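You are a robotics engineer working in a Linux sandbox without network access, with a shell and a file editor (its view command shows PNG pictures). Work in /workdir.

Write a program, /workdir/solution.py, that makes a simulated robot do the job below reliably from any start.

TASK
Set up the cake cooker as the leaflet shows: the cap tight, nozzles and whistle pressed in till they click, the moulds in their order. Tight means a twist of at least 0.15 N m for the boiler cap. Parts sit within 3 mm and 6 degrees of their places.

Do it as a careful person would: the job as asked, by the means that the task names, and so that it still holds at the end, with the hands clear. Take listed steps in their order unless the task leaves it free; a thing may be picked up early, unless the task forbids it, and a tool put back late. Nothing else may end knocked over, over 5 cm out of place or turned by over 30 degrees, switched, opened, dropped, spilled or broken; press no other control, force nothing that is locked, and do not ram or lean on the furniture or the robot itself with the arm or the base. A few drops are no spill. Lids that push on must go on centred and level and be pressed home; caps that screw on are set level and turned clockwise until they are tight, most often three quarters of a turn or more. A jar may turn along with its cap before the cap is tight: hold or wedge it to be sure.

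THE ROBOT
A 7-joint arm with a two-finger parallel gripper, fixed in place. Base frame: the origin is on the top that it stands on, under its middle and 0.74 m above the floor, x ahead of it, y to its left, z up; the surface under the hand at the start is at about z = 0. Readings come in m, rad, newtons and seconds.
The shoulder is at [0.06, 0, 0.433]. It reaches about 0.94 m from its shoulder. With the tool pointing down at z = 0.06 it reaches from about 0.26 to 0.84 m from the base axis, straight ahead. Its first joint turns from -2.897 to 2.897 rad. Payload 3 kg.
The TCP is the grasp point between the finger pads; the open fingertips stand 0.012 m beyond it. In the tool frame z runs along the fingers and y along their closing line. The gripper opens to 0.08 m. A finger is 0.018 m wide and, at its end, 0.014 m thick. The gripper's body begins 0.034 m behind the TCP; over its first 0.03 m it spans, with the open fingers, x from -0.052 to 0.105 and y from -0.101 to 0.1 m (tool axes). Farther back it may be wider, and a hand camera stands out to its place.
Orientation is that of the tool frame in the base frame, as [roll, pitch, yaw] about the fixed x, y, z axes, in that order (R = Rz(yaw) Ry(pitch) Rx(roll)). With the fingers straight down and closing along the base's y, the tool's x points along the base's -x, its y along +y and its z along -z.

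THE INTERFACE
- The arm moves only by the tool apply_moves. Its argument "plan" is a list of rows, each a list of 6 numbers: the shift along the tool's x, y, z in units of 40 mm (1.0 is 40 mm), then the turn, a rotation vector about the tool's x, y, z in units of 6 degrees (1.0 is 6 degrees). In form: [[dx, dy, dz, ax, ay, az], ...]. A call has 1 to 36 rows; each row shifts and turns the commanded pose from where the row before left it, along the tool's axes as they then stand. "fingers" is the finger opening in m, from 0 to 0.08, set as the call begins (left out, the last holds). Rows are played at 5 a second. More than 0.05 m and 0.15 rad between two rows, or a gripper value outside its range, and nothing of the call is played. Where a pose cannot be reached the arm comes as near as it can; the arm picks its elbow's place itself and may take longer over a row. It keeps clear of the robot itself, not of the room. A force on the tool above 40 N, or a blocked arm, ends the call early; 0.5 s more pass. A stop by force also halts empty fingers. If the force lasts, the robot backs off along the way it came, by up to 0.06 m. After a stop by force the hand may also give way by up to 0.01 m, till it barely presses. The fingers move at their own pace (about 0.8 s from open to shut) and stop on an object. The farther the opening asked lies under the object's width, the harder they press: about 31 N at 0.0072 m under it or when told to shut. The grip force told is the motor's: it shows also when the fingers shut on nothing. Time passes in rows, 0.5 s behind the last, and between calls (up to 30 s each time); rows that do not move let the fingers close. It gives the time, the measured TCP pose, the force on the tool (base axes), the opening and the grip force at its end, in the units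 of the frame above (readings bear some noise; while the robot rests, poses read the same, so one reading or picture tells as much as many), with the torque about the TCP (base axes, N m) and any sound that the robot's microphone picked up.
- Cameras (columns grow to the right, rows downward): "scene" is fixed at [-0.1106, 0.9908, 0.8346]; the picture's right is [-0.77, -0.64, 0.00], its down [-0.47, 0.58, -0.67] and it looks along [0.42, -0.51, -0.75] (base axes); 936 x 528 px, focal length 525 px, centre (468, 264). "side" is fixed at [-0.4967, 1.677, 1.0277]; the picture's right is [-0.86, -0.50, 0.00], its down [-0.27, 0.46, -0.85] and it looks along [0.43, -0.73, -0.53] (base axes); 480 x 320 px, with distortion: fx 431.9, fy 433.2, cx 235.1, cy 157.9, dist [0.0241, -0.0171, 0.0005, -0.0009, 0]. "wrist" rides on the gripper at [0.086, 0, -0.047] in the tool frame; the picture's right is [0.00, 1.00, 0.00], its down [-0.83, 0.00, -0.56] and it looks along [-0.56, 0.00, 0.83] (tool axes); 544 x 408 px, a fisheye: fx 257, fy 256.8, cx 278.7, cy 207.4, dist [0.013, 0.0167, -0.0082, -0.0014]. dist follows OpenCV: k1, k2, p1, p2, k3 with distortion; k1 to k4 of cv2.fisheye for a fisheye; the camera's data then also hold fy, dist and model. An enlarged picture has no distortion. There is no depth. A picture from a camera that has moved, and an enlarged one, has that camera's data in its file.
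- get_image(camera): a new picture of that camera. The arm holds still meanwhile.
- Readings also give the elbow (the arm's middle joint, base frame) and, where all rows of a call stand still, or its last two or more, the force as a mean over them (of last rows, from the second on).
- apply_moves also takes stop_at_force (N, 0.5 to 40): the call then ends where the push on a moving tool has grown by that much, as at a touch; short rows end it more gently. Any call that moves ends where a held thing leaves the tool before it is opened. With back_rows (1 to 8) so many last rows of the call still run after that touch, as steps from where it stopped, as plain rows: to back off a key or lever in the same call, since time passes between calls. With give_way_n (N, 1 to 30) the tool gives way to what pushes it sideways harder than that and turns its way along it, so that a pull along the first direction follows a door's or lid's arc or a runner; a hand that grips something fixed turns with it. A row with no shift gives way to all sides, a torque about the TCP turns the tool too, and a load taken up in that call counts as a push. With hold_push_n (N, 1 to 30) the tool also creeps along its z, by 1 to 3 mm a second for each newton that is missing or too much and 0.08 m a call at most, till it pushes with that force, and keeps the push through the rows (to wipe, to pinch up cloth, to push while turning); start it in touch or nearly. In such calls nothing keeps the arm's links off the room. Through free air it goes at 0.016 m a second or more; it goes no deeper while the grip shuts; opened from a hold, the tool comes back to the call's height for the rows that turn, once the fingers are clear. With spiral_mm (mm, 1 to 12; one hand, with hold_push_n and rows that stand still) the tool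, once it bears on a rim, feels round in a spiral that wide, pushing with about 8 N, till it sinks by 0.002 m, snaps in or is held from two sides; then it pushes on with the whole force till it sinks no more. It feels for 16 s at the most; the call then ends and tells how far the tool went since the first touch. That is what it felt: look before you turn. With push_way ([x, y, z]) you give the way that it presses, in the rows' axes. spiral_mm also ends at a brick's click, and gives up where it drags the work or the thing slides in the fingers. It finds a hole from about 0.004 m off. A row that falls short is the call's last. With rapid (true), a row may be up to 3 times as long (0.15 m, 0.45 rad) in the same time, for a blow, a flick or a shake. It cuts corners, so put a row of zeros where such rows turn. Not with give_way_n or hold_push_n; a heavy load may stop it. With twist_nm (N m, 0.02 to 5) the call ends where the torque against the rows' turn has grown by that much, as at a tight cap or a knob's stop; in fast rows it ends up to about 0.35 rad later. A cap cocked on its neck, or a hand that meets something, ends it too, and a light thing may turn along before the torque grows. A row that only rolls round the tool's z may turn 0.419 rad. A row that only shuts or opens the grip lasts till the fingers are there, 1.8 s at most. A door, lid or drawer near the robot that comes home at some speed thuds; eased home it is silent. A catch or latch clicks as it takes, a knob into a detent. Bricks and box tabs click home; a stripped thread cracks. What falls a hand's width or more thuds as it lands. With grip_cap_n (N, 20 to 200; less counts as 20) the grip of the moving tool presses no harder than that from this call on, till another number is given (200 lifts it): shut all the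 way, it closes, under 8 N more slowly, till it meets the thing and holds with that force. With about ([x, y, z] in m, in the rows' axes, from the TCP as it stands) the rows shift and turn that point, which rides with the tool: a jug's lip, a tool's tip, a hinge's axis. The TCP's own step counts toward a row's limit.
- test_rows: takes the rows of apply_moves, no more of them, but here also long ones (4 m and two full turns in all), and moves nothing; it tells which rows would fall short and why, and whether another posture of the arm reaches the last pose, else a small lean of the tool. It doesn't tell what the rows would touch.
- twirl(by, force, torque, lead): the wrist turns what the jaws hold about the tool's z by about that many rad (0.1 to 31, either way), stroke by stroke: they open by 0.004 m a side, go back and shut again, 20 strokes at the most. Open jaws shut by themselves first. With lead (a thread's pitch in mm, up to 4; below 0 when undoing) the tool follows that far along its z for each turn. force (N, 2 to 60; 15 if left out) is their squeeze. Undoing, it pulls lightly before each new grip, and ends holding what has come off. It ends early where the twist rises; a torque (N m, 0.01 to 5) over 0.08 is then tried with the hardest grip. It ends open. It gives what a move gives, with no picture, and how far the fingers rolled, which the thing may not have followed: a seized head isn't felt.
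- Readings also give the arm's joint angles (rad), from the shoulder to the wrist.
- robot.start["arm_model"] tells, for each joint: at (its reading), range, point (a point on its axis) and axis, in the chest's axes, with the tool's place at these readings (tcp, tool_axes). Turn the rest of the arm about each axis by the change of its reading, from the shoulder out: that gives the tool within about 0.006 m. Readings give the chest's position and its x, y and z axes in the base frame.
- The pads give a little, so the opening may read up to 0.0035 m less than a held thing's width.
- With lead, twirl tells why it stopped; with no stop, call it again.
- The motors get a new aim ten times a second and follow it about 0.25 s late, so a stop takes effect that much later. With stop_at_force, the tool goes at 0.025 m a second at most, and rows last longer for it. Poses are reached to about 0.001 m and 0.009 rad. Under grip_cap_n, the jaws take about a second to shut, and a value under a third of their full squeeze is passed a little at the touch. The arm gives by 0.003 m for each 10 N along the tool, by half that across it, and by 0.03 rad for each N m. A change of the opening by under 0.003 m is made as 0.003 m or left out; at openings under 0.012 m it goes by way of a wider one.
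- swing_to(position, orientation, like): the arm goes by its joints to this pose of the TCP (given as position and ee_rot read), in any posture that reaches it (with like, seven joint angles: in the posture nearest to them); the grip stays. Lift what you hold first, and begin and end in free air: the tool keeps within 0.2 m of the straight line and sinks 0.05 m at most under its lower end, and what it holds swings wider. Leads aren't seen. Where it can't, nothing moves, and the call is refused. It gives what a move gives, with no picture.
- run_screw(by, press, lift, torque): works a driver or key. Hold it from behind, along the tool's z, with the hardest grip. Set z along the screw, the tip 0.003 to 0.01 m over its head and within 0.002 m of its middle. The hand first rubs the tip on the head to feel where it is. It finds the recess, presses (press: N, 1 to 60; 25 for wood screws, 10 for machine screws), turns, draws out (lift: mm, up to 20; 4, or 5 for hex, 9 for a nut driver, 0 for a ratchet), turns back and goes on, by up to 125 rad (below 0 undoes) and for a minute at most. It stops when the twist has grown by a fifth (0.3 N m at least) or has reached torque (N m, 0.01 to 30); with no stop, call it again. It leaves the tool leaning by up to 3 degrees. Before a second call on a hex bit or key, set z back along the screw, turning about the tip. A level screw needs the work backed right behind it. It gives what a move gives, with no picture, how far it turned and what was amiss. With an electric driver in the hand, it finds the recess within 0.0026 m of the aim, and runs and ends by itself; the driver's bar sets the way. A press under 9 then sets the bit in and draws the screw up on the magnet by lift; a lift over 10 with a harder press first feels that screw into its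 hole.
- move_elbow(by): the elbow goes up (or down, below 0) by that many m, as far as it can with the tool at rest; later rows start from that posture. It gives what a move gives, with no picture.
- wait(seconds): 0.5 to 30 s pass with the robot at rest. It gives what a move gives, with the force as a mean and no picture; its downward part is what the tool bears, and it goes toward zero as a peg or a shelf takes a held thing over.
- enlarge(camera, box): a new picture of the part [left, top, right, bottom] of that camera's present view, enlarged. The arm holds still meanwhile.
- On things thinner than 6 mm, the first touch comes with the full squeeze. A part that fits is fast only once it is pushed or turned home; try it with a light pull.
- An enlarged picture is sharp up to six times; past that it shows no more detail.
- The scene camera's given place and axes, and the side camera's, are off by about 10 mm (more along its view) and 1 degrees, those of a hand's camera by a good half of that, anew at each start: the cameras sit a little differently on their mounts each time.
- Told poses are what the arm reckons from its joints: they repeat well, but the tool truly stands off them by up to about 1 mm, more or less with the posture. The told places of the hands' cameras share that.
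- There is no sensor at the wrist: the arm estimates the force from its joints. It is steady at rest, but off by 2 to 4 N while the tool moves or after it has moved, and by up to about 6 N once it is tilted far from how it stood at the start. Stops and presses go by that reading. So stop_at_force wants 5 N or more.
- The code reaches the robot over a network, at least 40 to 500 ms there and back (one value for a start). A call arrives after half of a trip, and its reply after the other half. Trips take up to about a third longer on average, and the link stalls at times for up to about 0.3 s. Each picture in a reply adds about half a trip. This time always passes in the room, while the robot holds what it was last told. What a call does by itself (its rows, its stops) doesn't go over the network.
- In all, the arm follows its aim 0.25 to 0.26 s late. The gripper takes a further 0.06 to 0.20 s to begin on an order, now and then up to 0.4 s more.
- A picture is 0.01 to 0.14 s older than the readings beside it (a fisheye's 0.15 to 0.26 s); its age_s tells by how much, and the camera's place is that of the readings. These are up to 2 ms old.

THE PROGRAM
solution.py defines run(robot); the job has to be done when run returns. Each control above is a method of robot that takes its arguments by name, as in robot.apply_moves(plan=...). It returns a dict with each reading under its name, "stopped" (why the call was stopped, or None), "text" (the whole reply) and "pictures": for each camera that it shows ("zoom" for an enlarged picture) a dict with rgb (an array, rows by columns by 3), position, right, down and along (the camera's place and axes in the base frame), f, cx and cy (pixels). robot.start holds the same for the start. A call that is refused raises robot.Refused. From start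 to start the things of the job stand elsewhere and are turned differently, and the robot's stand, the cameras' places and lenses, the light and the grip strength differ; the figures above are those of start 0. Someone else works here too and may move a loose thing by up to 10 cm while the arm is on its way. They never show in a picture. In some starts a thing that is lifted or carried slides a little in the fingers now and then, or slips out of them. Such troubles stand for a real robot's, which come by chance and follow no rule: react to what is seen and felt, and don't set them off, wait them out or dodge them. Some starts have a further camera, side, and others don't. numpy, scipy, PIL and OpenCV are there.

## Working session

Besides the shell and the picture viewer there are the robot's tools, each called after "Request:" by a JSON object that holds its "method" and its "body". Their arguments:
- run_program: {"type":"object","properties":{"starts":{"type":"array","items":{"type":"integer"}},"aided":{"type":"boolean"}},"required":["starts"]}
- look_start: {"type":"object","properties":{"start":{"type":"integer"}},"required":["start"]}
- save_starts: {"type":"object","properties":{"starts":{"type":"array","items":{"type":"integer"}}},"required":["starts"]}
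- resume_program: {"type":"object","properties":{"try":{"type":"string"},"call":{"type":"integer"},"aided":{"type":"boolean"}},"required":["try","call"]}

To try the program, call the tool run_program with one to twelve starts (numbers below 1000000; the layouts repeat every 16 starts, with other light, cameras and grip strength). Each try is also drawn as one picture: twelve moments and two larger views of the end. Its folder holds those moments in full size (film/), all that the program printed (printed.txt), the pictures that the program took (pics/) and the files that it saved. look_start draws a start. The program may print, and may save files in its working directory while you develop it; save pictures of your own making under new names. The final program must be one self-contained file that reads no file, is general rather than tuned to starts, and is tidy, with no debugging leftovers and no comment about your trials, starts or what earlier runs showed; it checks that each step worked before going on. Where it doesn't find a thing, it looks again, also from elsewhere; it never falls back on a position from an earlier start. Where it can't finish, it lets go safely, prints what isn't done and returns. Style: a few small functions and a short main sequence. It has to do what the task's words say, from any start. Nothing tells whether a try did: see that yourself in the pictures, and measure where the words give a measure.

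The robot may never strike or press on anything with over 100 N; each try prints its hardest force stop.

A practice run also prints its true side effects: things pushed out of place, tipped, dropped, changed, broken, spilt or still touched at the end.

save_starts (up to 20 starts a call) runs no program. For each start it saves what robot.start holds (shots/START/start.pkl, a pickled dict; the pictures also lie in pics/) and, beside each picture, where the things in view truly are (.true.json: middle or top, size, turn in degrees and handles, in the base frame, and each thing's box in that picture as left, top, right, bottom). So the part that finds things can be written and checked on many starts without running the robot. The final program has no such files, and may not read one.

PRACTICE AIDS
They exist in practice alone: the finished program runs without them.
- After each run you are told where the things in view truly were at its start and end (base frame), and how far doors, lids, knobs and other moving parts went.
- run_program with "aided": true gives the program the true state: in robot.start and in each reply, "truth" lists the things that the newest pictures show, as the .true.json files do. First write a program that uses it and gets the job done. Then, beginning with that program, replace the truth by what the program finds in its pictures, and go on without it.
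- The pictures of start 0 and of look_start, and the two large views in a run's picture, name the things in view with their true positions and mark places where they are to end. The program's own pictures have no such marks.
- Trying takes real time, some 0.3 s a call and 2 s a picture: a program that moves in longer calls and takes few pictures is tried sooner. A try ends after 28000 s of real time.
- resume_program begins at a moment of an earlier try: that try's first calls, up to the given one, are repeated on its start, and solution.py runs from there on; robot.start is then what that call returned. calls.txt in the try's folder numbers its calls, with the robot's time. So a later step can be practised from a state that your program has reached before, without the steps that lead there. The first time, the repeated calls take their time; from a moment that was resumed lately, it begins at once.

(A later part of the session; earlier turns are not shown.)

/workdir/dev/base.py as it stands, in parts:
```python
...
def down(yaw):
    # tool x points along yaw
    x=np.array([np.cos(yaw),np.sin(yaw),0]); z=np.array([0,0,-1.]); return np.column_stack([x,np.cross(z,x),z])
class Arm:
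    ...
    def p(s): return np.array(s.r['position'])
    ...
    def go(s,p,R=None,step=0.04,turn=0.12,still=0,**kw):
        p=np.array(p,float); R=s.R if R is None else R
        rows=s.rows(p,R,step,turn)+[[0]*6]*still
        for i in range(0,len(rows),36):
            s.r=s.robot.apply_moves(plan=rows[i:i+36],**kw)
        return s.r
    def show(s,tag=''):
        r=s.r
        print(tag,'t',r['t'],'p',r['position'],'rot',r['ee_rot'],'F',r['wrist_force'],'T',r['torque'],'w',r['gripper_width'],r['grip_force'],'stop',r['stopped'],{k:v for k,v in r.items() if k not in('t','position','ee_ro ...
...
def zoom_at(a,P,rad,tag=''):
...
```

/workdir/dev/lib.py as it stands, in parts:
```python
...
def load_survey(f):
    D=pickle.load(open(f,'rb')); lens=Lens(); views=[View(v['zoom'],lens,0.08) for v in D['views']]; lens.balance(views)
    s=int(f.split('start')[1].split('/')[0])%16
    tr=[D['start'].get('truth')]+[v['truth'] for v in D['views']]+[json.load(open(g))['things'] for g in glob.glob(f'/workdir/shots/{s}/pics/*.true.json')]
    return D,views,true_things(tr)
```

```bash
cd /workdir; cat src/c_vision.py dev/lib.py dev/base.py dev/meas.py dev/t1.py; cat solution.py
```

```text
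# ---------------------------------------------------------------- pictures

CAMERA = Pose([0.086, 0, -0.047], np.array([[0, 1, 0], [-0.8265, 0, -0.563], [-0.563, 0, 0.8265]]).T)


class Lens:
    """What is learnt about a camera: how it sits off its told place, and its colour cast."""

    def __init__(self):
        self.offset, self.gains = Pose(np.zeros(3), np.eye(3)), np.ones(3, np.float32)

    def balance(self, views):
        """Takes the least warm of the bright pixels for grey."""
        pixels = np.vstack([view.picture["rgb"][::4, ::4].reshape(-1, 3) for view in views]).astype(float)
        pixels = pixels[(pixels.min(1) > 60) & (pixels.max(1) < 250)]
        coolness = pixels[:, 2] / pixels[:, 0]
        low, high = np.percentile(coolness, [85, 97])
        grey = pixels[(coolness >= low) & (coolness <= high)].mean(0)
        self.gains = (grey.mean() / grey).astype(np.float32)


class View:
    """A picture without distortion, with its camera and the gripper's opening (None: no hand in view)."""

    def __init__(self, picture, lens, opening=None):
        self.picture, self.lens, self.opening = picture, lens, opening
        axes = np.array([picture[name] for name in ("right", "down", "along")]).T
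        self.told = Pose(picture["position"], Rotation.from_matrix(axes).as_matrix())
        self.f, self.centre = picture["f"], np.array([picture["cx"], picture["cy"]]) - 0.5
        self.size = np.array(picture["rgb"].shape[1::-1])
        self.smooth = cv2.GaussianBlur(picture["rgb"].astype(np.float32), (0, 0), 0.8)
        self.slants = functools.cache(self.slants)

    @property
    def pose(self):
        return self.told @ self.lens.offset

    @property
    def eye(self):
        return self.pose.p

    def project(self, points):
        q = self.pose.into(points)
        return self.f * q[..., :2] / np.maximum(q[..., 2:], 1e-3) + self.centre

    def rays(self, pixels):
        flat = (pixels - self.centre) / self.f
        return unit(np.concatenate([flat, np.ones_like(flat[..., :1])], -1)) @ self.pose.R.T

    def pixels_per_mm(self, point):
        return self.f * MM / max(self.pose.into(point)[2], 0.02)

    def inside(self, pixels):
        return ((pixels > 3) & (pixels < self.size - 4)).all(-1)

    def shows(self, points, others=()):
        """Which points are in the picture and behind neither the hand nor one of the others."""
        shown = self.inside(self.project(points))
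        if self.opening is not None:
            tool = self.told @ CAMERA.inverse()
            boxes = hand_boxes(round(self.opening / MM))
            for box in boxes[:1] + boxes[6:]:
                shown &= ~box.hides(tool.into(points), tool.into(self.eye))
        for other in others:
            shown &= ~other.hides(points, self.eye)
        return shown

    def colours(self):
        """For each pixel, the bits of the colour names that it may go by."""
        hue, sat, value = cv2.split(cv2.cvtColor(self.smooth * self.lens.gains / 255, cv2.COLOR_RGB2HSV))
        hue = np.where(hue > 270, hue - 360, hue)
        light = value / np.percentile(value, 70)
        glare = (value > 0.9) & (hue > 35) & (hue < 75) & (sat > 0.1)
        rules = {RED: (hue > -12) & (hue < 14) & (sat > 0.4),
                 GREEN: (hue > 70) & (hue < 160) & (sat > 0.15),
                 PINK: (hue > -50) & (hue < 2) & (sat > 0.12),
                 YELLOW: (hue > 39) & (hue < 68) & (sat > 0.42) | glare & (hue > 46),
                 BRASS: (hue > 22) & (hue < 68) & (sat > 0.55) | glare & (hue > 43),
                 WOOD: (hue > 20) & (hue < 52) & (sat > 0.2),
                 BROWN: (hue > -10) & (hue < 34) & (sat > 0.25) & (light < 0.8),
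                 DARK: (light < 0.5) & ((sat < 0.55) | (light < 0.25)),
                 GREY: (sat < 0.2) & (light > 0.3),
                 ORANGE: (hue > 10) & (hue < 30) & (sat > 0.45)}
        return sum(mask.astype(np.uint16) * np.uint16(bit) for bit, mask in rules.items())

    def slants(self, blur):
        """The direction of edges, as cosine and sine of twice its angle; zero where there is no edge."""
        gx, gy = (cv2.Sobel(self.smooth, cv2.CV_32F, *order, scale=1 / 8) for order in ((1, 0), (0, 1)))
        xx, yy, xy = ((a * b).sum(-1) for a, b in ((gx, gx), (gy, gy), (gx, gy)))
        slant = np.dstack([yy - xx, -2 * xy]) / (xx + yy + 36)[..., None]
        return cv2.GaussianBlur(slant, (0, 0), blur) * np.float32(blur ** 0.5)


def sample(image, pixels, how=cv2.INTER_LINEAR):
    """The image's values at an array of pixels; zero outside."""
    flat = pixels.reshape(-1, 2).astype(np.float32)
    padded = np.resize(flat, (len(flat) // 1024 + 1, 1024, 2))
    values = cv2.remap(image, padded, None, how).reshape(-1, *image.shape[2:])
    return values[:len(flat)].reshape(pixels.shape[:-1] + image.shape[2:])


def edge_agreement(view, pixels, ways, blur):
    """How well the picture's edges run along the given ways at the given pixels."""
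    cosine, sine = np.moveaxis(sample(view.slants(blur), pixels), -1, 0)
    x, y = ways[..., 0], ways[..., 1]
    return (cosine * (x * x - y * y) + sine * 2 * x * y) / (x * x + y * y + 1e-12)


def has_colour(view, pixels, colours):
    return (sample(view.colours, pixels, cv2.INTER_NEAREST) & colours) > 0


# ---------------------------------------------------------------- fitting a model to pictures

def match_edges(view, points, ways, reach):
    """Looks across each model edge for the picture's edge: its offset in pixels, its weight, the normal."""
    pixels = view.project(points)
    along = unit(view.project(points + 1e-4 * ways) - pixels)
    normals = along[:, ::-1] * [1, -1]
    steps = np.arange(-np.ceil(reach) - 1.5, np.ceil(reach) + 1.6, 0.5)
    line = pixels[:, None] + normals[:, None] * steps[:, None]
    shades = sum(sample(view.smooth, line + shift * along[:, None]) for shift in (-1, 0, 1)) / 3
    slope, steps = np.linalg.norm(shades[:, 2:] - shades[:, :-2], axis=-1), steps[2:-2]
    before, here, after = slope[:, :-2], slope[:, 1:-1], slope[:, 2:]
    aligned = edge_agreement(view, line[:, 2:-2], along[:, None], 0.5) > 0.08
    strength = np.where((here >= before) & (here > after) & aligned, here / (here + 12), 0)
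    best = np.argmax(strength * np.exp(-(steps / reach) ** 2), 1)
    a, b, c, weight = (np.take_along_axis(v, best[:, None], 1)[:, 0] for v in (before, here, after, strength))
    offset = steps[best] + 0.25 * (a - c) / np.minimum(a - 2 * b + c, -1e-6)
    return np.where(weight > 0, offset, 0), weight, normals


def edge_equations(thing, view, others, reach_mm):
    """Linear equations, in mm, for the shift and the turn about its middle that bring thing onto the picture."""
    points, ways = thing.outline(view.eye)
    shown = view.shows(points, others)
    points, ways = points[shown], ways[shown]
    scale = view.pixels_per_mm(thing.middle)
    reach = np.clip(reach_mm * scale, 1.5, 30)
    offset, weight, normals = match_edges(view, points, ways, reach)
    pixels = view.project(points)
    slope = np.stack([np.sum((view.project(points + 1e-5 * e) - pixels) * normals, -1) for e in np.eye(3)], -1) * 100
    rows = np.hstack([slope, np.cross((points - thing.middle) / MM, slope)])
    weight = weight / (1 + (2.5 * offset / reach) ** 2) / max(1.0, 0.15 * scale)
    return rows * weight[:, None], offset * weight


def nudged(thing, step):
    spin = turn(step[3:])
    return thing.at(Pose(thing.middle + spin @ (thing.pose.p - thing.middle) + step[:3] * MM, spin @ thing.pose.R))


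FREE = (20, 20, 20, 0.5, 0.5, 0.5)
LEVEL = (20, 20, 20, 1e-5, 1e-5, 0.5)
ON_TABLE = (20, 20, 1e-3, 1e-5, 1e-5, 0.5)


def fit(thing, views, others=(), slack=FREE, reaches=(5, 4, 3, 2, 1.5, 1, 0.7, 0.7)):
    """Moves thing till its outline lies on the pictures' edges; slack is how far (mm, rad) it may be off."""
    prior, moved = np.diag(1 / np.array(slack, float)), np.zeros(6)
    for reach in reaches:
        rows, offsets = zip(*(edge_equations(thing, view, others, reach) for view in views), (prior, -prior @ moved))
        step = np.linalg.lstsq(np.vstack(rows), np.concatenate(offsets), rcond=None)[0]
        thing, moved = nudged(thing, step), moved + step
    return thing


def likeness(thing, view, others=()):
    """How well a picture bears thing out (0 to 1), and the share of thing that it can show."""
    points, ways = thing.outline(view.eye)
    shown = view.shows(points, others)
    if shown.sum() < 12:
        return 0.0, 0.0
    near = max(1.0, 0.4 * view.pixels_per_mm(thing.middle))
    offset, weight, _ = match_edges(view, points[shown], ways[shown], 1.5 * near)
    score = np.mean(np.minimum(2.5 * weight, 1) * (np.abs(offset) < near))
    if thing.shape.paint:
        spots, colours = thing.shape.patches(thing.pose.into(view.eye))
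        spots = thing.pose.out(spots)
        seen = view.shows(spots, others)
        score *= 0.3 + 0.7 * has_colour(view, view.project(spots[seen]), colours[seen]).sum() / max(seen.sum(), 1)
    return score, shown.mean()


def belief(thing, views, others=()):
    """The likeness over all the pictures that show thing."""
    scores, shares = np.array([likeness(thing, view, others) for view in views]).T
    weights = shares ** 2
    return scores @ weights / (weights.sum() + 0.05)


def calibrate(things, views):
    """Finds how the hand camera sits on its mount, from things that it saw from several sides."""
    lens, moved = views[0].lens, np.zeros(6)
    mount_prior = np.diag(1 / np.array([8, 8, 8, 0.015, 0.015, 0.015]))
    thing_prior = np.diag(1 / np.array([20, 20, 0.03, 1e-5, 1e-5, 0.5]))
    count = len(things) + 1
    for reach in (8, 8, 6, 5, 4, 3, 2, 1.5, 1, 1):
        blocks = [np.kron(np.eye(count)[i], thing_prior if i else mount_prior) for i in range(count)]
        offsets = [-mount_prior @ moved] + [thing_prior[:, 2] * -thing.pose.p[2] / MM for thing in things]
        for (i, thing), view in itertools.product(enumerate(things, 1), views):
            rows, offset = edge_equations(thing, view, [t for t in things if t is not thing], reach)
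            about_eye = rows[:, 3:] + np.cross((thing.middle - view.eye) / MM, rows[:, :3])
            by_mount = -np.hstack([rows[:, :3] @ view.pose.R, about_eye @ view.pose.R])
            blocks.append(np.kron(np.eye(count)[0], by_mount) + np.kron(np.eye(count)[i], rows))
            offsets.append(offset)
        step = np.linalg.lstsq(np.vstack(blocks), np.concatenate(offsets), rcond=None)[0].reshape(-1, 6)
        lens.offset, moved = lens.offset @ Pose(step[0, :3] * MM, turn(step[0, 3:])), moved + step[0]
        things = [nudged(thing, s) for thing, s in zip(things, step[1:])]
    return things
import glob, pickle, json, sys, time, os
sys.path.insert(0,'/workdir/dev')
exec(''.join(open(f).read() for f in sorted(glob.glob('/workdir/src/*.py'))))
from mont import mont
NAMES={'boiler cap':'cap','cake pusher':'pusher','bamboo whistle':'whistle','steam nozzle':'nozzle','mould lid':'lid','green bamboo mould':'green mould','pink bamboo mould':'pink mould','yellow bamboo mould':'yellow mould'}
RIGS={'cake boiler':('boiler',BOILER),'nozzle board':('board',BOARD),'mould tray':('tray',TRAY),'cake cooker leaflet':('leaflet',LEAFLET)}
def true_things(lists):
    seen={}
    for l in lists:
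        for t in l or []: seen[(t['name'],tuple(np.round(t['centre'],2)))]=t
    out=[]
    for t in seen.values():
        c=np.array(t['centre']); Rz=turn(UP*np.radians(t['yaw']))
        if t['name'] in RIGS:
            k,sh=RIGS[t['name']]; p=c*[1,1,0]
            if k=='leaflet': p=p-Rz[:,1]*0.0965
            th=Thing(k,sh,Pose(p,Rz))
        elif t['name'] in NAMES:
            k=NAMES[t['name']]; th=Thing(k,SHAPES[k],Pose(c-SHAPES[k].middle,np.eye(3)))
        else: continue
        th.true_tilt=t['tilt']; out.append(th)
    return out
def draw(view,things,scale=1.0,others=True,col=(255,0,0)):
    im=cv2.resize(view.picture['rgb'][:,:,::-1],None,fx=scale,fy=scale,interpolation=cv2.INTER_CUBIC)
    for t in things:
        p,_=t.outline(view.eye); p=p[view.shows(p,[o for o in things if o is not t] if others else ())]
        for u in (view.project(p)+0.5)*scale-0.5: cv2.circle(im,(int(u[0]*16),int(u[1]*16)),12,col,-1,cv2.LINE_AA,4)
    return im
def load_survey(f):
    D=pickle.load(open(f,'rb')); lens=Lens(); views=[View(v['zoom'],lens,0.08) for v in D['views']]; lens.balance(views)
    s=int(f.split('start')[1].split('/')[0])%16
    tr=[D['start'].get('truth')]+[v['truth'] for v in D['views']]+[json.load(open(g))['things'] for g in glob.glob(f'/workdir/shots/{s}/pics/*.true.json')]
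    return D,views,true_things(tr)
import numpy as np, cv2, time, pickle
from scipy.spatial.transform import Rotation as Rot, Slerp
def Rof(r): return Rot.from_euler('xyz', r['ee_rot']).as_matrix()
def down(yaw):
    # tool x points along yaw
    x=np.array([np.cos(yaw),np.sin(yaw),0]); z=np.array([0,0,-1.]); return np.column_stack([x,np.cross(z,x),z])
class Arm:
    def __init__(s,robot):
        s.robot=robot; s.r=robot.start
    @property
    def p(s): return np.array(s.r['position'])
    @property
    def R(s): return Rof(s.r)
    def rows(s,p,R,step=0.04,turn=0.12):
        p0,R0=s.p,s.R
        rv=Rot.from_matrix(R0.T@R).as_rotvec()
        n=int(max(1,np.ceil(np.linalg.norm(p-p0)/step),np.ceil(np.linalg.norm(rv)/turn)))
        out=[]
        for i in range(n):
            Ri=R0@Rot.from_rotvec(rv*i/n).as_matrix()
            out.append(list(Ri.T@(p-p0)/n/0.04)+list(np.degrees(rv/n)/6))
        return [[float(v) for v in r] for r in out]
    def go(s,p,R=None,step=0.04,turn=0.12,still=0,**kw):
        p=np.array(p,float); R=s.R if R is None else R
        rows=s.rows(p,R,step,turn)+[[0]*6]*still
        for i in range(0,len(rows),36):
            s.r=s.robot.apply_moves(plan=rows[i:i+36],**kw)
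        return s.r
    def show(s,tag=''):
        r=s.r
        print(tag,'t',r['t'],'p',r['position'],'rot',r['ee_rot'],'F',r['wrist_force'],'T',r['torque'],'w',r['gripper_width'],r['grip_force'],'stop',r['stopped'],{k:v for k,v in r.items() if k not in('t','position','ee_rot','wrist_force','torque','gripper_width','grip_force','stopped','text','pictures','truth','joint angles','elbow','chest position','chest axes','arm_model')})
CAM_P=np.array([0.086,0,-0.047]); CAM_R=np.array([[0,1,0],[-0.8265,0,-0.563],[-0.563,0,0.8265]]).T
def fish(pic,P):
    R=np.array([pic['right'],pic['down'],pic['along']]); q=(np.atleast_2d(P)-pic['position'])@R.T
    r=np.hypot(q[:,0],q[:,1]); th=np.arctan2(r,q[:,2]); k=pic['dist']
    d=th*(1+k[0]*th**2+k[1]*th**4+k[2]*th**6+k[3]*th**8)/np.maximum(r,1e-9)
    return np.column_stack([pic['cx']+pic['f']*d*q[:,0],pic['cy']+pic['fy']*d*q[:,1]])
LOG=[]
def zoom_at(a,P,rad,tag=''):
    pic=dict(a.robot.start['pictures']['wrist'])
    R=a.R@CAM_R; pic.update(position=a.p+a.R@CAM_P,right=R[:,0],down=R[:,1],along=R[:,2])
    u=fish(pic,np.array(P))[0]; h=rad/np.linalg.norm(np.array(P)-pic['position'])*pic['f']
    box=[int(max(0,u[0]-h)),int(max(0,u[1]-h)),int(min(544,u[0]+h)),int(min(408,u[1]+h))]
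    z=a.robot.enlarge(camera='wrist',box=box)['pictures']['zoom']
    LOG.append(dict(tag=tag,pic=z,p=a.p,R=a.R,q=a.r['joint angles'],w=a.r['gripper_width']))
    pickle.dump(LOG,open('log.pkl','wb'))
    return z
def view(P,yaw,tilt,dist,off=0):
    # camera at azimuth yaw from P; tool leaned by tilt (deg, >0 looks flatter); P lies off deg above the optical axis
    R=down(np.radians(yaw))@Rot.from_rotvec([0,-np.radians(tilt),0]).as_matrix()
    d=R@CAM_R@np.array([0,-np.sin(np.radians(off)),np.cos(np.radians(off))])
    return np.array(P)-d*dist-R@CAM_P,R
import numpy as np, cv2, pickle
from scipy.spatial.transform import Rotation as Rot
from scipy.optimize import least_squares
from scipy.ndimage import map_coordinates, gaussian_filter
L=pickle.load(open('/workdir/runs/004_start0/log.pkl','rb'))
def cam(pic,m):
    R=np.array([pic['right'],pic['down'],pic['along']]); c=pic['position']+R.T@m[:3]
    return Rot.from_rotvec(m[3:6]).as_matrix()@R,c
def proj(pic,m,P):
    R,c=cam(pic,m); q=(P-c)@R.T
    return np.stack([pic['cx']+pic['f']*q[...,0]/q[...,2],pic['cy']+pic['f']*q[...,1]/q[...,2]],-1)
def back(pic,m,u,z):
    R,c=cam(pic,m); d=R.T@np.array([(u[0]-pic['cx'])/pic['f'],(u[1]-pic['cy'])/pic['f'],1]); return c+d*(z-c[2])/d[2]
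S=np.array([[0.235,0.49],[0.235,0.41],[0.235,0.33],[0.315,0.49],[0.315,0.41],[0.315,0.33]])
obs=[]
for i in range(10):
    pic=L[i]['pic']; g=cv2.cvtColor(pic['rgb'],cv2.COLOR_RGB2GRAY)
    n,lab,st,ce=cv2.connectedComponentsWithStats((g<55).astype(np.uint8))
    for k in range(1,n):
        if st[k,4]<100 or st[k,4]<0.65*st[k,2]*st[k,3]: continue
        P=back(pic,np.zeros(6),ce[k],0.098); d=np.linalg.norm(S-P[:2],axis=1)
        if d.min()<0.015: obs.append((i,d.argmin(),ce[k]))
def res(x):
    m=x[:6]; XY=x[6:18].reshape(6,2); out=[]
    for i,k,u in obs:
        out+=list((back(L[i]['pic'],m,u,0.099 if k==5 else 0.0982)[:2]-XY[k])*1000)
    return np.array(out)
r=least_squares(res,np.r_[np.zeros(6),S.ravel()],x_scale=0.001)
M=r.x[:6]
if __name__=='__main__':
    print(len(obs),r.x[:6]*1000,r.x[6:].reshape(6,2)*1000,r.fun.std())
    for (i,k,u),e in zip(obs,r.fun.reshape(-1,2)): print(i,k,e.round(2))
    for s in range(16):
        d=pickle.load(open(f'/workdir/shots/{s}/start.pkl','rb')); w=d['pictures']['wrist']; R=Rot.from_euler('xyz',d['ee_rot']).as_matrix()
        print(s,(R.T@(w['position']-d['position'])).round(4),(R.T@w['along']).round(3),w['f'],w['fy'],w['cx'],w['cy'],w['dist'],w['rgb'].shape)
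exec(open('/workdir/dev/lib.py').read())
stats={}
for f in sorted(glob.glob('/workdir/runs/006*/survey.pkl')):
    D,views,T=load_survey(f); t0=time.time()
    rigs=[t for t in T if t.kind in('boiler','board')]
    r2=calibrate(rigs,views); lens=views[0].lens
    print(f[-20:-11],lens.gains.round(2),(lens.offset.p/MM).round(1),np.degrees(Rotation.from_matrix(lens.offset.R).as_rotvec()).round(2),[((b.pose.p-a.pose.p)/MM).round(1).tolist() for a,b in zip(rigs,r2)],round(time.time()-t0,1))
    line=''
    for t in T:
        if t.true_tilt: continue
        o=[x for x in T if x is not t and x.kind not in('board','tray')]
        g=fit(t,views,o,LEVEL if t.kind in SHAPES else ON_TABLE)
        line+=f'{t.kind[:4]} {np.linalg.norm(g.middle-t.middle)/MM:.1f}/{belief(g,views,o):.2f} '
        for v in views:
            if not g.shape.paint: continue
            sp,c=g.shape.patches(g.pose.into(v.eye)); P=g.pose.out(sp); ok=v.shows(P,o)
            hit=has_colour(v,v.project(P),c); px=sample(v.smooth*lens.gains,v.project(P))
            for s_,c_,h_,o_,p_ in zip(sp,c,hit,ok,px):
                if o_: stats.setdefault((t.kind,int(c_),round(s_[2]/MM) if t.kind in SHAPES else 0),[]).append((h_,*cv2.cvtColor(np.float32([[p_/255]]),cv2.COLOR_RGB2HSV)[0,0]))
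    print('   ',line)
for k,v in sorted(stats.items()):
    v=np.array(v); v[:,1]=np.where(v[:,1]>270,v[:,1]-360,v[:,1]); print(k,len(v),v[:,0].mean().round(2),'H',np.percentile(v[:,1],[5,50,95]).round(),'S',np.percentile(v[:,2],[5,50,95]).round(2),'V',np.percentile(v[:,3],[5,50,95]).round(2))
import numpy as np, cv2, time, pickle
from scipy.spatial.transform import Rotation as Rot, Slerp
def Rof(r): return Rot.from_euler('xyz', r['ee_rot']).as_matrix()
def down(yaw):
    # tool x points along yaw
    x=np.array([np.cos(yaw),np.sin(yaw),0]); z=np.array([0,0,-1.]); return np.column_stack([x,np.cross(z,x),z])
class Arm:
    def __init__(s,robot):
        s.robot=robot; s.r=robot.start
    @property
    def p(s): return np.array(s.r['position'])
    @property
    def R(s): return Rof(s.r)
    def rows(s,p,R,step=0.04,turn=0.12):
        p0,R0=s.p,s.R
        rv=Rot.from_matrix(R0.T@R).as_rotvec()
        n=int(max(1,np.ceil(np.linalg.norm(p-p0)/step),np.ceil(np.linalg.norm(rv)/turn)))
        out=[]
        for i in range(n):
            Ri=R0@Rot.from_rotvec(rv*i/n).as_matrix()
            out.append(list(Ri.T@(p-p0)/n/0.04)+list(np.degrees(rv/n)/6))
        return [[float(v) for v in r] for r in out]
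    def go(s,p,R=None,step=0.04,turn=0.12,still=0,**kw):
        p=np.array(p,float); R=s.R if R is None else R
        rows=s.rows(p,R,step,turn)+[[0]*6]*still
        for i in range(0,len(rows),36):
            s.r=s.robot.apply_moves(plan=rows[i:i+36],**kw)
        return s.r
    def show(s,tag=''):
        r=s.r
        print(tag,'t',r['t'],'p',r['position'],'rot',r['ee_rot'],'F',r['wrist_force'],'T',r['torque'],'w',r['gripper_width'],r['grip_force'],'stop',r['stopped'],{k:v for k,v in r.items() if k not in('t','position','ee_rot','wrist_force','torque','gripper_width','grip_force','stopped','text','pictures','truth','joint angles','elbow','chest position','chest axes','arm_model')})
CAM_P=np.array([0.086,0,-0.047]); CAM_R=np.array([[0,1,0],[-0.8265,0,-0.563],[-0.563,0,0.8265]]).T
def fish(pic,P):
    R=np.array([pic['right'],pic['down'],pic['along']]); q=(np.atleast_2d(P)-pic['position'])@R.T
    r=np.hypot(q[:,0],q[:,1]); th=np.arctan2(r,q[:,2]); k=pic['dist']
    d=th*(1+k[0]*th**2+k[1]*th**4+k[2]*th**6+k[3]*th**8)/np.maximum(r,1e-9)
    return np.column_stack([pic['cx']+pic['f']*d*q[:,0],pic['cy']+pic['fy']*d*q[:,1]])
LOG=[]
def zoom_at(a,P,rad,tag=''):
    pic=dict(a.robot.start['pictures']['wrist'])
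    R=a.R@CAM_R; pic.update(position=a.p+a.R@CAM_P,right=R[:,0],down=R[:,1],along=R[:,2])
    u=fish(pic,np.array(P))[0]; h=rad/np.linalg.norm(np.array(P)-pic['position'])*pic['f']
    box=[int(max(0,u[0]-h)),int(max(0,u[1]-h)),int(min(544,u[0]+h)),int(min(408,u[1]+h))]
    z=a.robot.enlarge(camera='wrist',box=box)['pictures']['zoom']
    LOG.append(dict(tag=tag,pic=z,p=a.p,R=a.R,q=a.r['joint angles'],w=a.r['gripper_width']))
    pickle.dump(LOG,open('log.pkl','wb'))
    return z
def view(P,yaw,tilt,dist,off=0):
    # camera at azimuth yaw from P; tool leaned by tilt (deg, >0 looks flatter); P lies off deg above the optical axis
    R=down(np.radians(yaw))@Rot.from_rotvec([0,-np.radians(tilt),0]).as_matrix()
    d=R@CAM_R@np.array([0,-np.sin(np.radians(off)),np.cos(np.radians(off))])
    return np.array(P)-d*dist-R@CAM_P,R
def run(robot):
    a=Arm(robot)
    sc=robot.start['pictures']['scene']
    C=sc['position']-sc['along']*sc['position'][2]/sc['along'][2]
    az=np.arctan2(C[1],C[0]-0.06)
    out=dict(start=robot.start,views=[])
    for da,r,dy,tilt in [(-62,0.42,0,-20),(-25,0.40,0,-15),(0,0.36,70,-25),(12,0.45,0,-15),(35,0.58,0,-15)]:
        f=az+np.radians(da)
        R=down(f+np.pi+np.radians(dy))@Rot.from_rotvec([0,-np.radians(tilt),0]).as_matrix()
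        p=np.array([0.06+r*np.cos(f),r*np.sin(f),0.38])
        try:
            a.r=robot.swing_to(position=[float(v) for v in p],orientation=[float(v) for v in Rot.from_matrix(R).as_euler('xyz')],like=[f,-0.2,0,2.3,0,0.8,float(-np.radians(dy))])
        except robot.Refused as e:
            print(e); continue
        a.r=robot.apply_moves(plan=[[0]*6])
        r1=robot.get_image(camera='wrist')
        r2=robot.enlarge(camera='wrist',box=[120,20,440,290])
        out['views'].append(dict(r=a.r,fish=r1['pictures']['wrist'],zoom=r2['pictures']['zoom'],truth=r1.get('truth')))
    pickle.dump(out,open('survey.pkl','wb'))
```

View /workdir/start0/pics/000_scene.png

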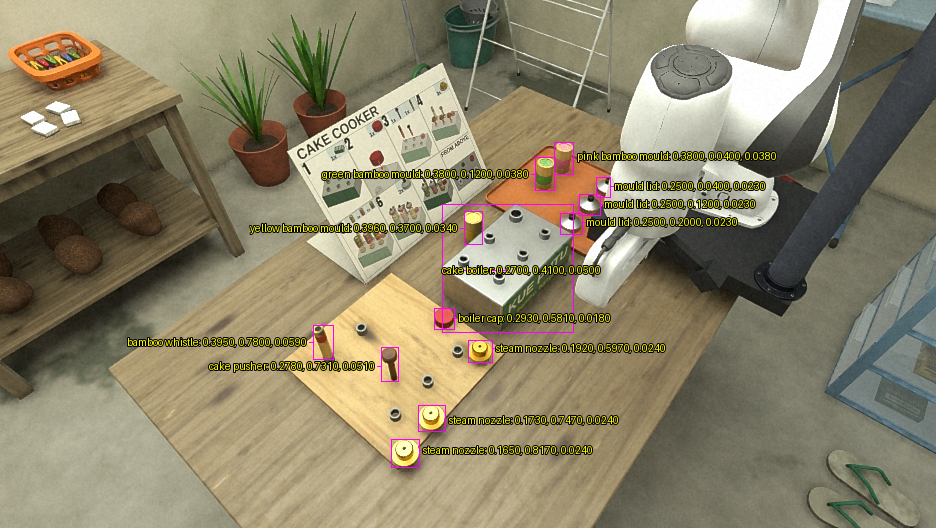

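```bash
cd /workdir; cat > dev/v1.py <<'E'
exec(open('/workdir/dev/lib.py').read())
ims=[]
for s in (16,28):
    D,views,T=load_survey(f'/workdir/runs/006_start{s}/survey.pkl')
    for v in views: ims.append(v.picture['rgb'][:,:,::-1])
    print([ (v.size, round(v.f), v.centre.round(1)) for v in views][:1])
import numpy as np
H=max(i.shape[0] for i in ims);W=max(i.shape[1] for i in ims)
rows=[np.hstack([cv2.resize(i,(380,380*i.shape[0]//i.shape[1])) for i in ims[k:k+5]]) for k in (0,5)]
cv2.imwrite('/workdir/dev/m.png',np.vstack(rows))
E
python3 dev/v1.py; cat dev/mont.py; cat shots/0/pics/000_scene.true.json | head -c 2500
```

```text
[(array([544, 544]), 305, array([268.3, 372.8]))]
[(array([544, 544]), 305, array([268.3, 372.8]))]
import sys, cv2, numpy as np
def mont(ims, out, cols=3, size=None):
    ims=[cv2.imread(i) if isinstance(i,str) else i for i in ims]
    if size: ims=[cv2.resize(i,None,fx=size/max(i.shape[:2]),fy=size/max(i.shape[:2]),interpolation=cv2.INTER_AREA) for i in ims]
    h=max(i.shape[0] for i in ims); w=max(i.shape[1] for i in ims)
    rows=(len(ims)+cols-1)//cols
    M=np.zeros((rows*h,cols*w,3),np.uint8)
    for k,i in enumerate(ims):
        M[k//cols*h:k//cols*h+i.shape[0],k%cols*w:k%cols*w+i.shape[1]]=i
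    cv2.imwrite(out,M)
if __name__=='__main__':
    mont(sys.argv[4:],sys.argv[1],int(sys.argv[2]),int(sys.argv[3]) or None)
{"time_s": 0.0, "things": [{"name": "cake boiler", "centre": [0.27, 0.41, 0.05], "size": [0.24, 0.15, 0.099], "yaw": -90.0, "tilt": 0, "foot_top_z": [0.0, 0.099], "box": [442, 204, 573, 332]}, {"name": "green bamboo mould", "centre": [0.38, 0.12, 0.038], "size": [0.04, 0.04, 0.068], "yaw": -90.0, "tilt": 0, "foot_top_z": [0.004, 0.072], "box": [535, 157, 554, 190]}, {"name": "mould lid", "centre": [0.25, 0.2, 0.023], "size": [0.048, 0.048, 0.037], "yaw": -90.0, "tilt": 0, "foot_top_z": [0.004, 0.041], "box": [560, 213, 582, 234]}, {"name": "pink bamboo mould", "centre": [0.38, 0.04, 0.038], "size": [0.04, 0.04, 0.068], "yaw": -90.0, "tilt": 0, "foot_top_z": [0.004, 0.072], "box": [554, 142, 573, 174]}, {"name": "mould lid", "centre": [0.25, 0.12, 0.023], "size": [0.048, 0.048, 0.037], "yaw": -90.0, "tilt": 0, "foot_top_z": [0.004, 0.041], "box": [579, 194, 600, 215]}, {"name": "yellow bamboo mould", "centre": [0.396, 0.37, 0.034], "size": [0.04, 0.04, 0.068], "yaw": -117.0, "tilt": 0, "foot_top_z": [0.0, 0.068], "box": [464, 211, 482, 244]}, {"name": "mould lid", "centre": [0.25, 0.04, 0.023], "size": [0.048, 0.048, 0.037], "yaw": -90.0, "tilt": 0, "foot_top_z": [0.004, 0.041], "box": [596, 177, 610, 197]}, {"name": "cake pusher", "centre": [0.278, 0.731, 0.051], "size": [0.026, 0.026, 0.084], "yaw": -140.0, "tilt": 0, "foot_top_z": [0.009, 0.093], "box": [381, 347, 398, 381]}, {"name": "steam nozzle", "centre": [0.165, 0.817, 0.024], "size": [0.044, 0.044, 0.03], "yaw": 36.0, "tilt": 0, "foot_top_z": [0.009, 0.039], "box": [391, 439, 419, 467]}, {"name": "steam nozzle", "centre": [0.173, 0.747, 0.024], "size": [0.044, 0.044, 0.03], "yaw": -97.0, "tilt":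 0, "foot_top_z": [0.009, 0.039], "box": [418, 405, 445, 431]}, {"name": "steam nozzle", "centre": [0.192, 0.597, 0.024], "size": [0.044, 0.044, 0.03], "yaw": -73.0, "tilt": 0, "foot_top_z": [0.009, 0.039], "box": [468, 340, 492, 362]}, {"name": "boiler cap", "centre": [0.293, 0.581, 0.018], "size": [0.037, 0.037, 0.018], "yaw": 7.0, "tilt": 0, "foot_top_z": [0.009, 0.027], "box": [434, 308, 454, 329]}, {"name": "bamboo whistle", "centre": [0.395, 0.78, 0.059], "size": [0.018, 0.018, 0.1], "yaw": -90.0, "tilt": 0, "foot_top_z": [0.009, 0.109], "box": [313, 325, 333, 359]}]}
```

View /workdir/dev/m.png

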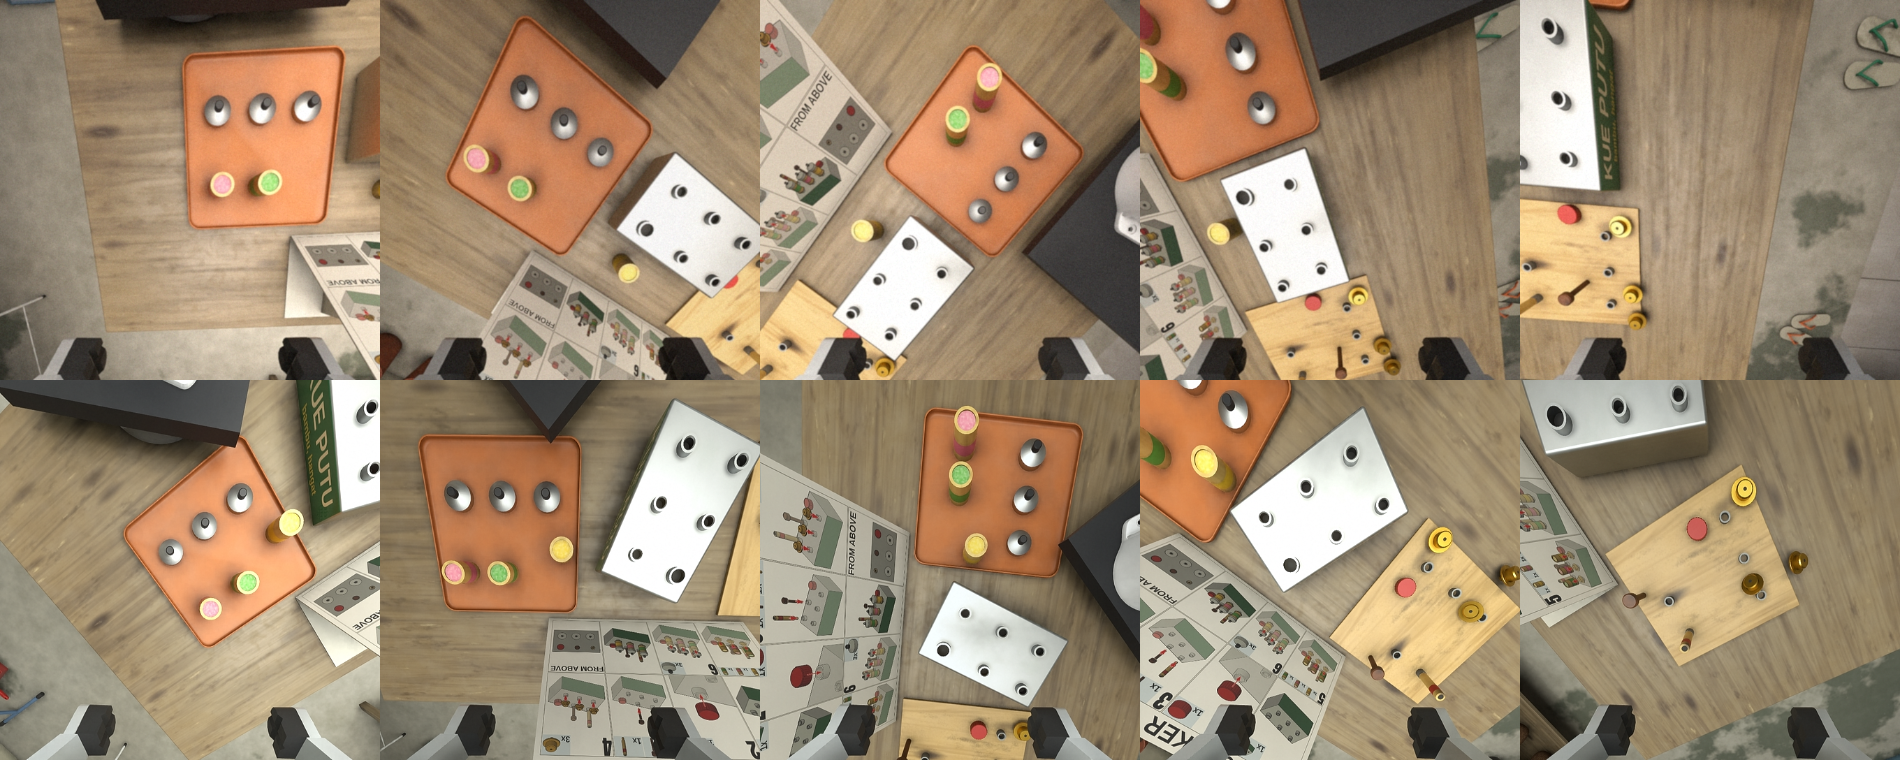

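```bash
cd /workdir; python3 - <<'E'
import json,glob
for s in range(16):
    seen={}
    for g in glob.glob(f'shots/{s}/pics/*.true.json'):
        for t in json.load(open(g))['things']: seen[(t['name'],tuple(t['centre']))]=t
    print(s,'; '.join(f"{t['name'].replace('bamboo ','').replace('cake ','').replace('steam ','').replace('mould lid','lid').replace(' mould','').replace('boiler cap','cap')[:7]} {int(t['centre'][0]*1000)},{int(t['centre'][1]*1000)}"+(f"/{t['tilt']}" if t['tilt'] else '')+(f" y{t['yaw']:.0f}" if 'boiler'==t['name'][-6:] or 'leaf' in t['name'] else '') for _,t in sorted(seen.items())))
E
```

```text
0 whistle 395,780; cap 293,581; boiler 270,410 y-90; pusher 278,731; green 380,120; lid 250,40; lid 250,120; lid 250,200; pink 380,40; nozzle 165,817; nozzle 173,747; nozzle 192,597; yellow 396,370
1 whistle 395,680; cap 317,500; boiler 279,323 y-89; pusher 296,671; green 380,20; lid 250,-60; lid 250,20; lid 250,100; nozzle  310,600; pink 380,-60; nozzle 134,711; nozzle 178,517; nozzle 194,620/35; yellow 347,125
2 whistle 395,730; cap 291,546; boiler 292,367 y-93; pusher 260,707; green 380,70; lid 250,-10; lid 250,70; lid 250,150; pink 380,-10; nozzle 168,682; nozzle 184,802/49; nozzle 239,622/35; yellow 417,186
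3 whistle 395,680; cap 413,389; boiler 270,310 y-90; cooker  578,336 y-91; pusher 392,737; green 380,20; lid 250,-60; lid 250,20; lid 250,100; mould t 310,20; pink 380,-60; nozzle 127,694; nozzle 192,547; nozzle 210,473; yellow 408,310
4 whistle 372,687; cap 289,480; boiler 279,298 y-90; cooker  579,288 y-89; pusher 413,694; green 380,20; lid 250,-60; lid 250,20; lid 250,100; pink 380,-60; nozzle 117,641; nozzle 171,508/35; nozzle 234,704/35; yellow 388,109
5 whistle 376,673; cap 422,410; boiler 276,307 y-85; pusher 312,717; green 380,20; lid 250,-60; lid 250,20; lid 250,100; pink 380,-60; nozzle 126,695; nozzle 197,489; nozzle 213,575/35; yellow 439,317
6 whistle 395,630; cap 410,279; boiler 274,254 y-96; cooker  578,308 y-89; pusher 398,676; green 380,-30; lid 250,-110; lid 250,-30; lid 250,50; nozzle  310,550; pink 380,-110; nozzle 125,404; nozzle 166,619; nozzle 239,441; yellow 357,81
7 whistle 395,680; cap 432,521; boiler 270,310 y-90; cooker  584,281 y-91; pusher 503,700/84; green 380,20; lid 250,-60; lid 250,20; lid 250,100; mould t 310,20; pink 380,-60; nozzle 190,533/35; nozzle 195,710; nozzle 213,636; yellow 408,373
8 whistle 381,617; cap 274,467; boiler 274,265 y-169; cooker  570,260 y-90; pusher 311,530; green 380,-30; lid 250,-110; lid 250,-30; lid 250,50; mould t 310,-30; pink 380,-110; nozzle 122,582; nozzle 124,647; nozzle 197,651/35; yellow 404,63
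9 whistle 395,680; cap 418,505; boiler 277,335 y10; cooker  570,310 y-90; pusher 503,640/84; green 380,20; lid 250,-60; lid 250,20; lid 250,100; mould t 310,20; pink 380,-60; nozzle 156,750; nozzle 233,569; nozzle 246,736; yellow 365,186
10 whistle 395,580; cap 411,374; boiler 317,211 y-90; cooker  584,217 y-91; pusher 436,565; green 380,-80; lid 250,-160; lid 250,-80; lid 250,0; nozzle  310,500; pink 380,-160; nozzle 133,540; nozzle 179,383; nozzle 248,384; yellow 353,13
11 whistle 389,675; cap 428,261; boiler 270,310 y-90; cooker  575,298 y-90; pusher 326,545; green 380,20; lid 250,-60; lid 250,20; lid 250,100; mould t 310,20; nozzle  304,596; pink 380,-60; nozzle 167,733; nozzle 177,489; nozzle 251,686/35; yellow 394,355
12 whistle 689,131; cap 489,95; boiler 349,-58 y-66; cooker  551,-254 y-135; pusher 638,18; green 212,-325; lid 64,-290; lid 120,-233; lid 177,-177; nozzle  573,134; pink 156,-382; nozzle 411,158; nozzle 491,298/35; nozzle 553,225/35; yellow 261,-220
13 whistle 379,672; cap 392,379; boiler 270,310 y-90; cooker  573,390 y-88; pusher 304,674; green 380,20; lid 250,-60; lid 250,20; lid 250,100; mould t 310,20; pink 380,-60; nozzle 172,517/35; nozzle 174,626; nozzle 229,716; yellow 373,111
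14 whistle 395,580; cap 350,428; boiler 320,209 y-73; cooker  581,229 y-90; pusher 450,451; green 380,-80; lid 250,-160; lid 250,-80; lid 250,0; nozzle  310,500; pink 380,-160; nozzle 152,607; nozzle 194,487/35; nozzle 210,389; yellow 366,1
15 whistle 395,680; cap 397,499; boiler 288,319 y-88; pusher 411,575; green 380,20; lid 250,-60; lid 250,20; lid 250,100; nozzle  310,600; pink 380,-60; nozzle 128,676; nozzle 194,555; nozzle 235,646; yellow 417,201
```

```bash
cd /workdir; cp solution.py dev/survey_probe.py; cat dev/base.py > solution.py; cat >> solution.py <<'E'
def run(robot):
    a=Arm(robot)
    def swing(p,yaw):
        f=np.arctan2(p[1],p[0]-0.06); q7=(f-np.radians(yaw-180)+3.648)%(2*np.pi)-3.648
        a.r=robot.swing_to(position=[float(v) for v in p],orientation=[float(v) for v in Rot.from_matrix(down(np.radians(yaw))).as_euler('xyz')],like=[f,0.2,0,2.0,0,0.8,float(q7)])
    def rows(plan,tag,**k):
        a.r=robot.apply_moves(plan=plan,**k); a.show(tag); print('   TEXT',a.r['text'][:600].replace('\n',' | ') if k.get('stop_at_force') or k.get('hold_push_n') else '')
    Z=[0]*6
    def pick(x,y,z,yaw,op,w):
        swing([x,y,0.25],yaw); a.go([x,y,z+0.04],down(np.radians(yaw)),fingers=op,still=2); a.go([x,y,z],down(np.radians(yaw)),step=0.015,still=2); a.show('at')
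        rows([Z]*2,'shut',fingers=w); a.go([x,y,0.25],still=2); a.show('lifted')
        zoom_at(a,a.p+[0,0,-0.015],0.05,'held')
    def over(x,y,z,yaw):
        swing([x,y,0.28],yaw); a.go([x,y,z+0.03],down(np.radians(yaw)),still=2);a.go([x,y,z],down(np.radians(yaw)),still=3); a.show('over'); zoom_at(a,a.p+[0,0,-0.025],0.05,'over')
    def leave(op):
        rows([Z]*2,'open',fingers=op); zoom_at(a,a.p+[0,0,-0.015],0.05,'left'); a.go(a.p+[0,0,0.12],still=1); a.show('up')
    # nozzle
    pick(0.192,0.597,0.0375,180,0.05,0.0)
    over(0.238,0.485,0.099+0.0285+0.005,180)
    rows([[0,0,0.05,0,0,0]]*11,'touch',stop_at_force=6)
    rows([Z]*3,'still')
    rows([Z]*10,'push',hold_push_n=25)
    rows([Z]*3,'still')
    rows([[0,0,-0.025,0,0,0]]*2+[Z]*3,'back2mm')
    leave(0.045)
    # mould
    pick(0.38,0.12,0.055,180,0.07,0.0)
    over(0.238,0.485,0.117+0.051+0.005,180)
    rows([[0,0,0.05,0,0,0]]*13,'touch',stop_at_force=6)
    rows([Z]*3,'still')
    leave(0.055)
    # lid
    pick(0.25,0.20,0.042,150,0.04,0.0)
    over(0.238,0.485,0.170+0.038+0.005,180)
    rows([[0,0,0.05,0,0,0]]*13,'touch',stop_at_force=6)
    rows([Z]*3,'still')
    leave(0.04)
    # pusher
    pick(0.278,0.731,0.083,200,0.05,0.0)
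    over(0.316,0.415,0.099+0.074+0.005,0)
    rows([[0,0,0.05,0,0,0]]*13,'touch',stop_at_force=6)
    rows([Z]*3,'still')
    leave(0.04)
    # second nozzle with 1.5 mm error
    pick(0.173,0.747,0.0375,180,0.05,0.0)
    over(0.238+0.0015,0.335,0.099+0.0285+0.005,180)
    rows([[0,0,0.05,0,0,0]]*11,'touch',stop_at_force=6)
    rows([Z]*3,'still')
    rows([[0,0,0.05,0,0,0]]*11,'touch',stop_at_force=25)
    rows([Z]*3,'still')
    leave(0.045)
E
```

```text
(no output)
```

Request:
{"method": "run_program", "body": {"starts": [0], "aided": true}}

```text
start 0: the program ran to its end; ended at 126 s after 80 calls; force stops 2, the hardest at 40 N; side effects: none; picture: runs/007_start0/film.png
truly, at the start (base frame, m): cake boiler middle [0.27, 0.41, 0.05], turned -90.0 degrees; green bamboo mould middle [0.38, 0.12, 0.038], turned -90.0 degrees; mould lid middle [0.25, 0.2, 0.023], turned -90.0 degrees; pink bamboo mould middle [0.38, 0.04, 0.038], turned -90.0 degrees; mould lid middle [0.25, 0.12, 0.023], turned -90.0 degrees; yellow bamboo mould middle [0.396, 0.37, 0.034], turned -117.0 degrees; mould lid middle [0.25, 0.04, 0.023], turned -90.0 degrees; cake pusher middle [0.278, 0.731, 0.051], turned -140.0 degrees; steam nozzle middle [0.165, 0.817, 0.024], turned 36.0 degrees; steam nozzle middle [0.173, 0.747, 0.024], turned -97.0 degrees; steam nozzle middle [0.192, 0.597, 0.024], turned -73.0 degrees; boiler cap middle [0.293, 0.581, 0.018], turned 7.0 degrees; bamboo whistle middle [0.395, 0.78, 0.059], turned -90.0 degrees
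truly, at the end (base frame, m): cake boiler middle [0.27, 0.41, 0.05], turned -90.0 degrees; green bamboo mould middle [0.237, 0.484, 0.119], turned -91.0 degrees; mould lid middle [0.25, 0.2, 0.023], turned -90.0 degrees; pink bamboo mould middle [0.38, 0.04, 0.038], turned -90.0 degrees; mould lid middle [0.25, 0.12, 0.023], turned -90.0 degrees; yellow bamboo mould middle [0.396, 0.37, 0.034], turned -117.0 degrees; mould lid middle [0.25, 0.04, 0.023], turned -90.0 degrees; cake pusher middle [0.315, 0.415, 0.127], turned 20.0 degrees; steam nozzle middle [0.165, 0.817, 0.024], turned 36.0 degrees; steam nozzle middle [0.238, 0.335, 0.102], turned -98.0 degrees; steam nozzle middle [0.192, 0.605, 0.024], turned -76.0 degrees; boiler cap middle [0.293, 0.581, 0.018], turned 7.0 degrees; bamboo whistle middle [0.395, 0.78, 0.059], turned -90.0 degrees; mould tray middle [0.31, 0.12, 0.007], turned -90.0 degrees; cake cooker leaflet middle [0.577, 0.404, 0.133], turned -90.0 degrees; nozzle board middle [0.31, 0.7, 0.013], turned -90.0 degrees
chest axes: [[1.0, 0.0, 0.0], [0.0, 1.0, 0.0], [0.0, 0.0, 1.0]] | stops so far: 2, the hardest at 40 N | stopped in row 7: the force on the tool changed by as much as was asked; the commanded pose now lies on the row's line, as far along as
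still t 119.2 p [0.2394, 0.3352, 0.1227] rot [3.14, 0.0, 3.137] F [-0.1, 0.1, -0.6] T [0.08, 0.03, 0.08] w 0.0273 30.8 stop None {'mean force': [-0.09, 0.28, -0.41], "joints allow a turn about the tool's z of": [1.92, -5.585], 'stops so far': '2, the hardest at 40 N'}
   TEXT 
touch t 121.8 p [0.2385, 0.3352, 0.1146] rot [3.138, 0.004, 3.142] F [-0.6, -0.5, 0.7] T [0.17, -0.03, 0.18] w 0.0273 30.5 stop stopped in row 10: the force on the tool changed by as much as was asked; the commanded pose now lies on the row's line, as far along as the tool got {"joints allow a turn about the tool's z of": [1.92, -5.585], 'heard': 'snap', 'stops so far': '2, the hardest at 40 N', 'stopped in row 10': "the force on the tool changed by as much as was asked; the commanded pose now lies on the row's line, as far along as the tool got"}
   TEXT t: 121.8 | position: [0.2385, 0.3352, 0.1146] | ee_rot: [3.138, 0.004, 3.142] | wrist_force: [-0.6, -0.5, 0.7] | torque: [0.17, -0.03, 0.18] | gripper_width: 0.0273 | grip_force: 30.5 | joint angles: [0.789, 0.375, 0.148, 2.693, -0.646, 0.091, 1.571] | elbow: [0.1861, 0.1442, 0.6969] | joints allow a turn about the tool's z of: [1.92, -5.585] | chest position: [0.0001, -0.0001, 0.4329] | chest axes: [[1.0, 0.0, 0.0], [0.0, 1.0, 0.0], [0.0, 0.0, 1.0]] | heard: snap | stops so far: 2, the hardest at 40 N | stopped in row 10: the force on the tool changed by as much as was asked; the commanded pose now lies on the row's lin
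still t 123.0 p [0.2385, 0.3352, 0.1146] rot [3.138, 0.004, 3.142] F [-1.5, -0.4, 0.3] T [0.14, -0.03, 0.17] w 0.0273 31.3 stop None {'mean force': [-1.2, -0.41, 0.38], "joints allow a turn about the tool's z of": [1.92, -5.585], 'stops so far': '2, the hardest at 40 N'}
   TEXT 
open t 124.4 p [0.2389, 0.3344, 0.1147] rot [3.138, 0.004, 3.142] F [0.0, -0.4, 0.3] T [0.22, -0.01, 0.09] w 0.0452 0.1 stop None {'mean force': [-0.5, -0.21, 0.3], "joints allow a turn about the tool's z of": [1.92, -5.585], 'stops so far': '2, the hardest at 40 N'}
   TEXT 
up t 126.1 p [0.2401, 0.335, 0.2343] rot [3.138, 0.004, 3.142] F [-1.2, -0.3, 0.2] T [0.23, -0.1, 0.01] w 0.0452 0.0 stop None {"joints allow a turn about the tool's z of": [1.571, -4.712], 'stops so far': '2, the hardest at 40 N'}
```

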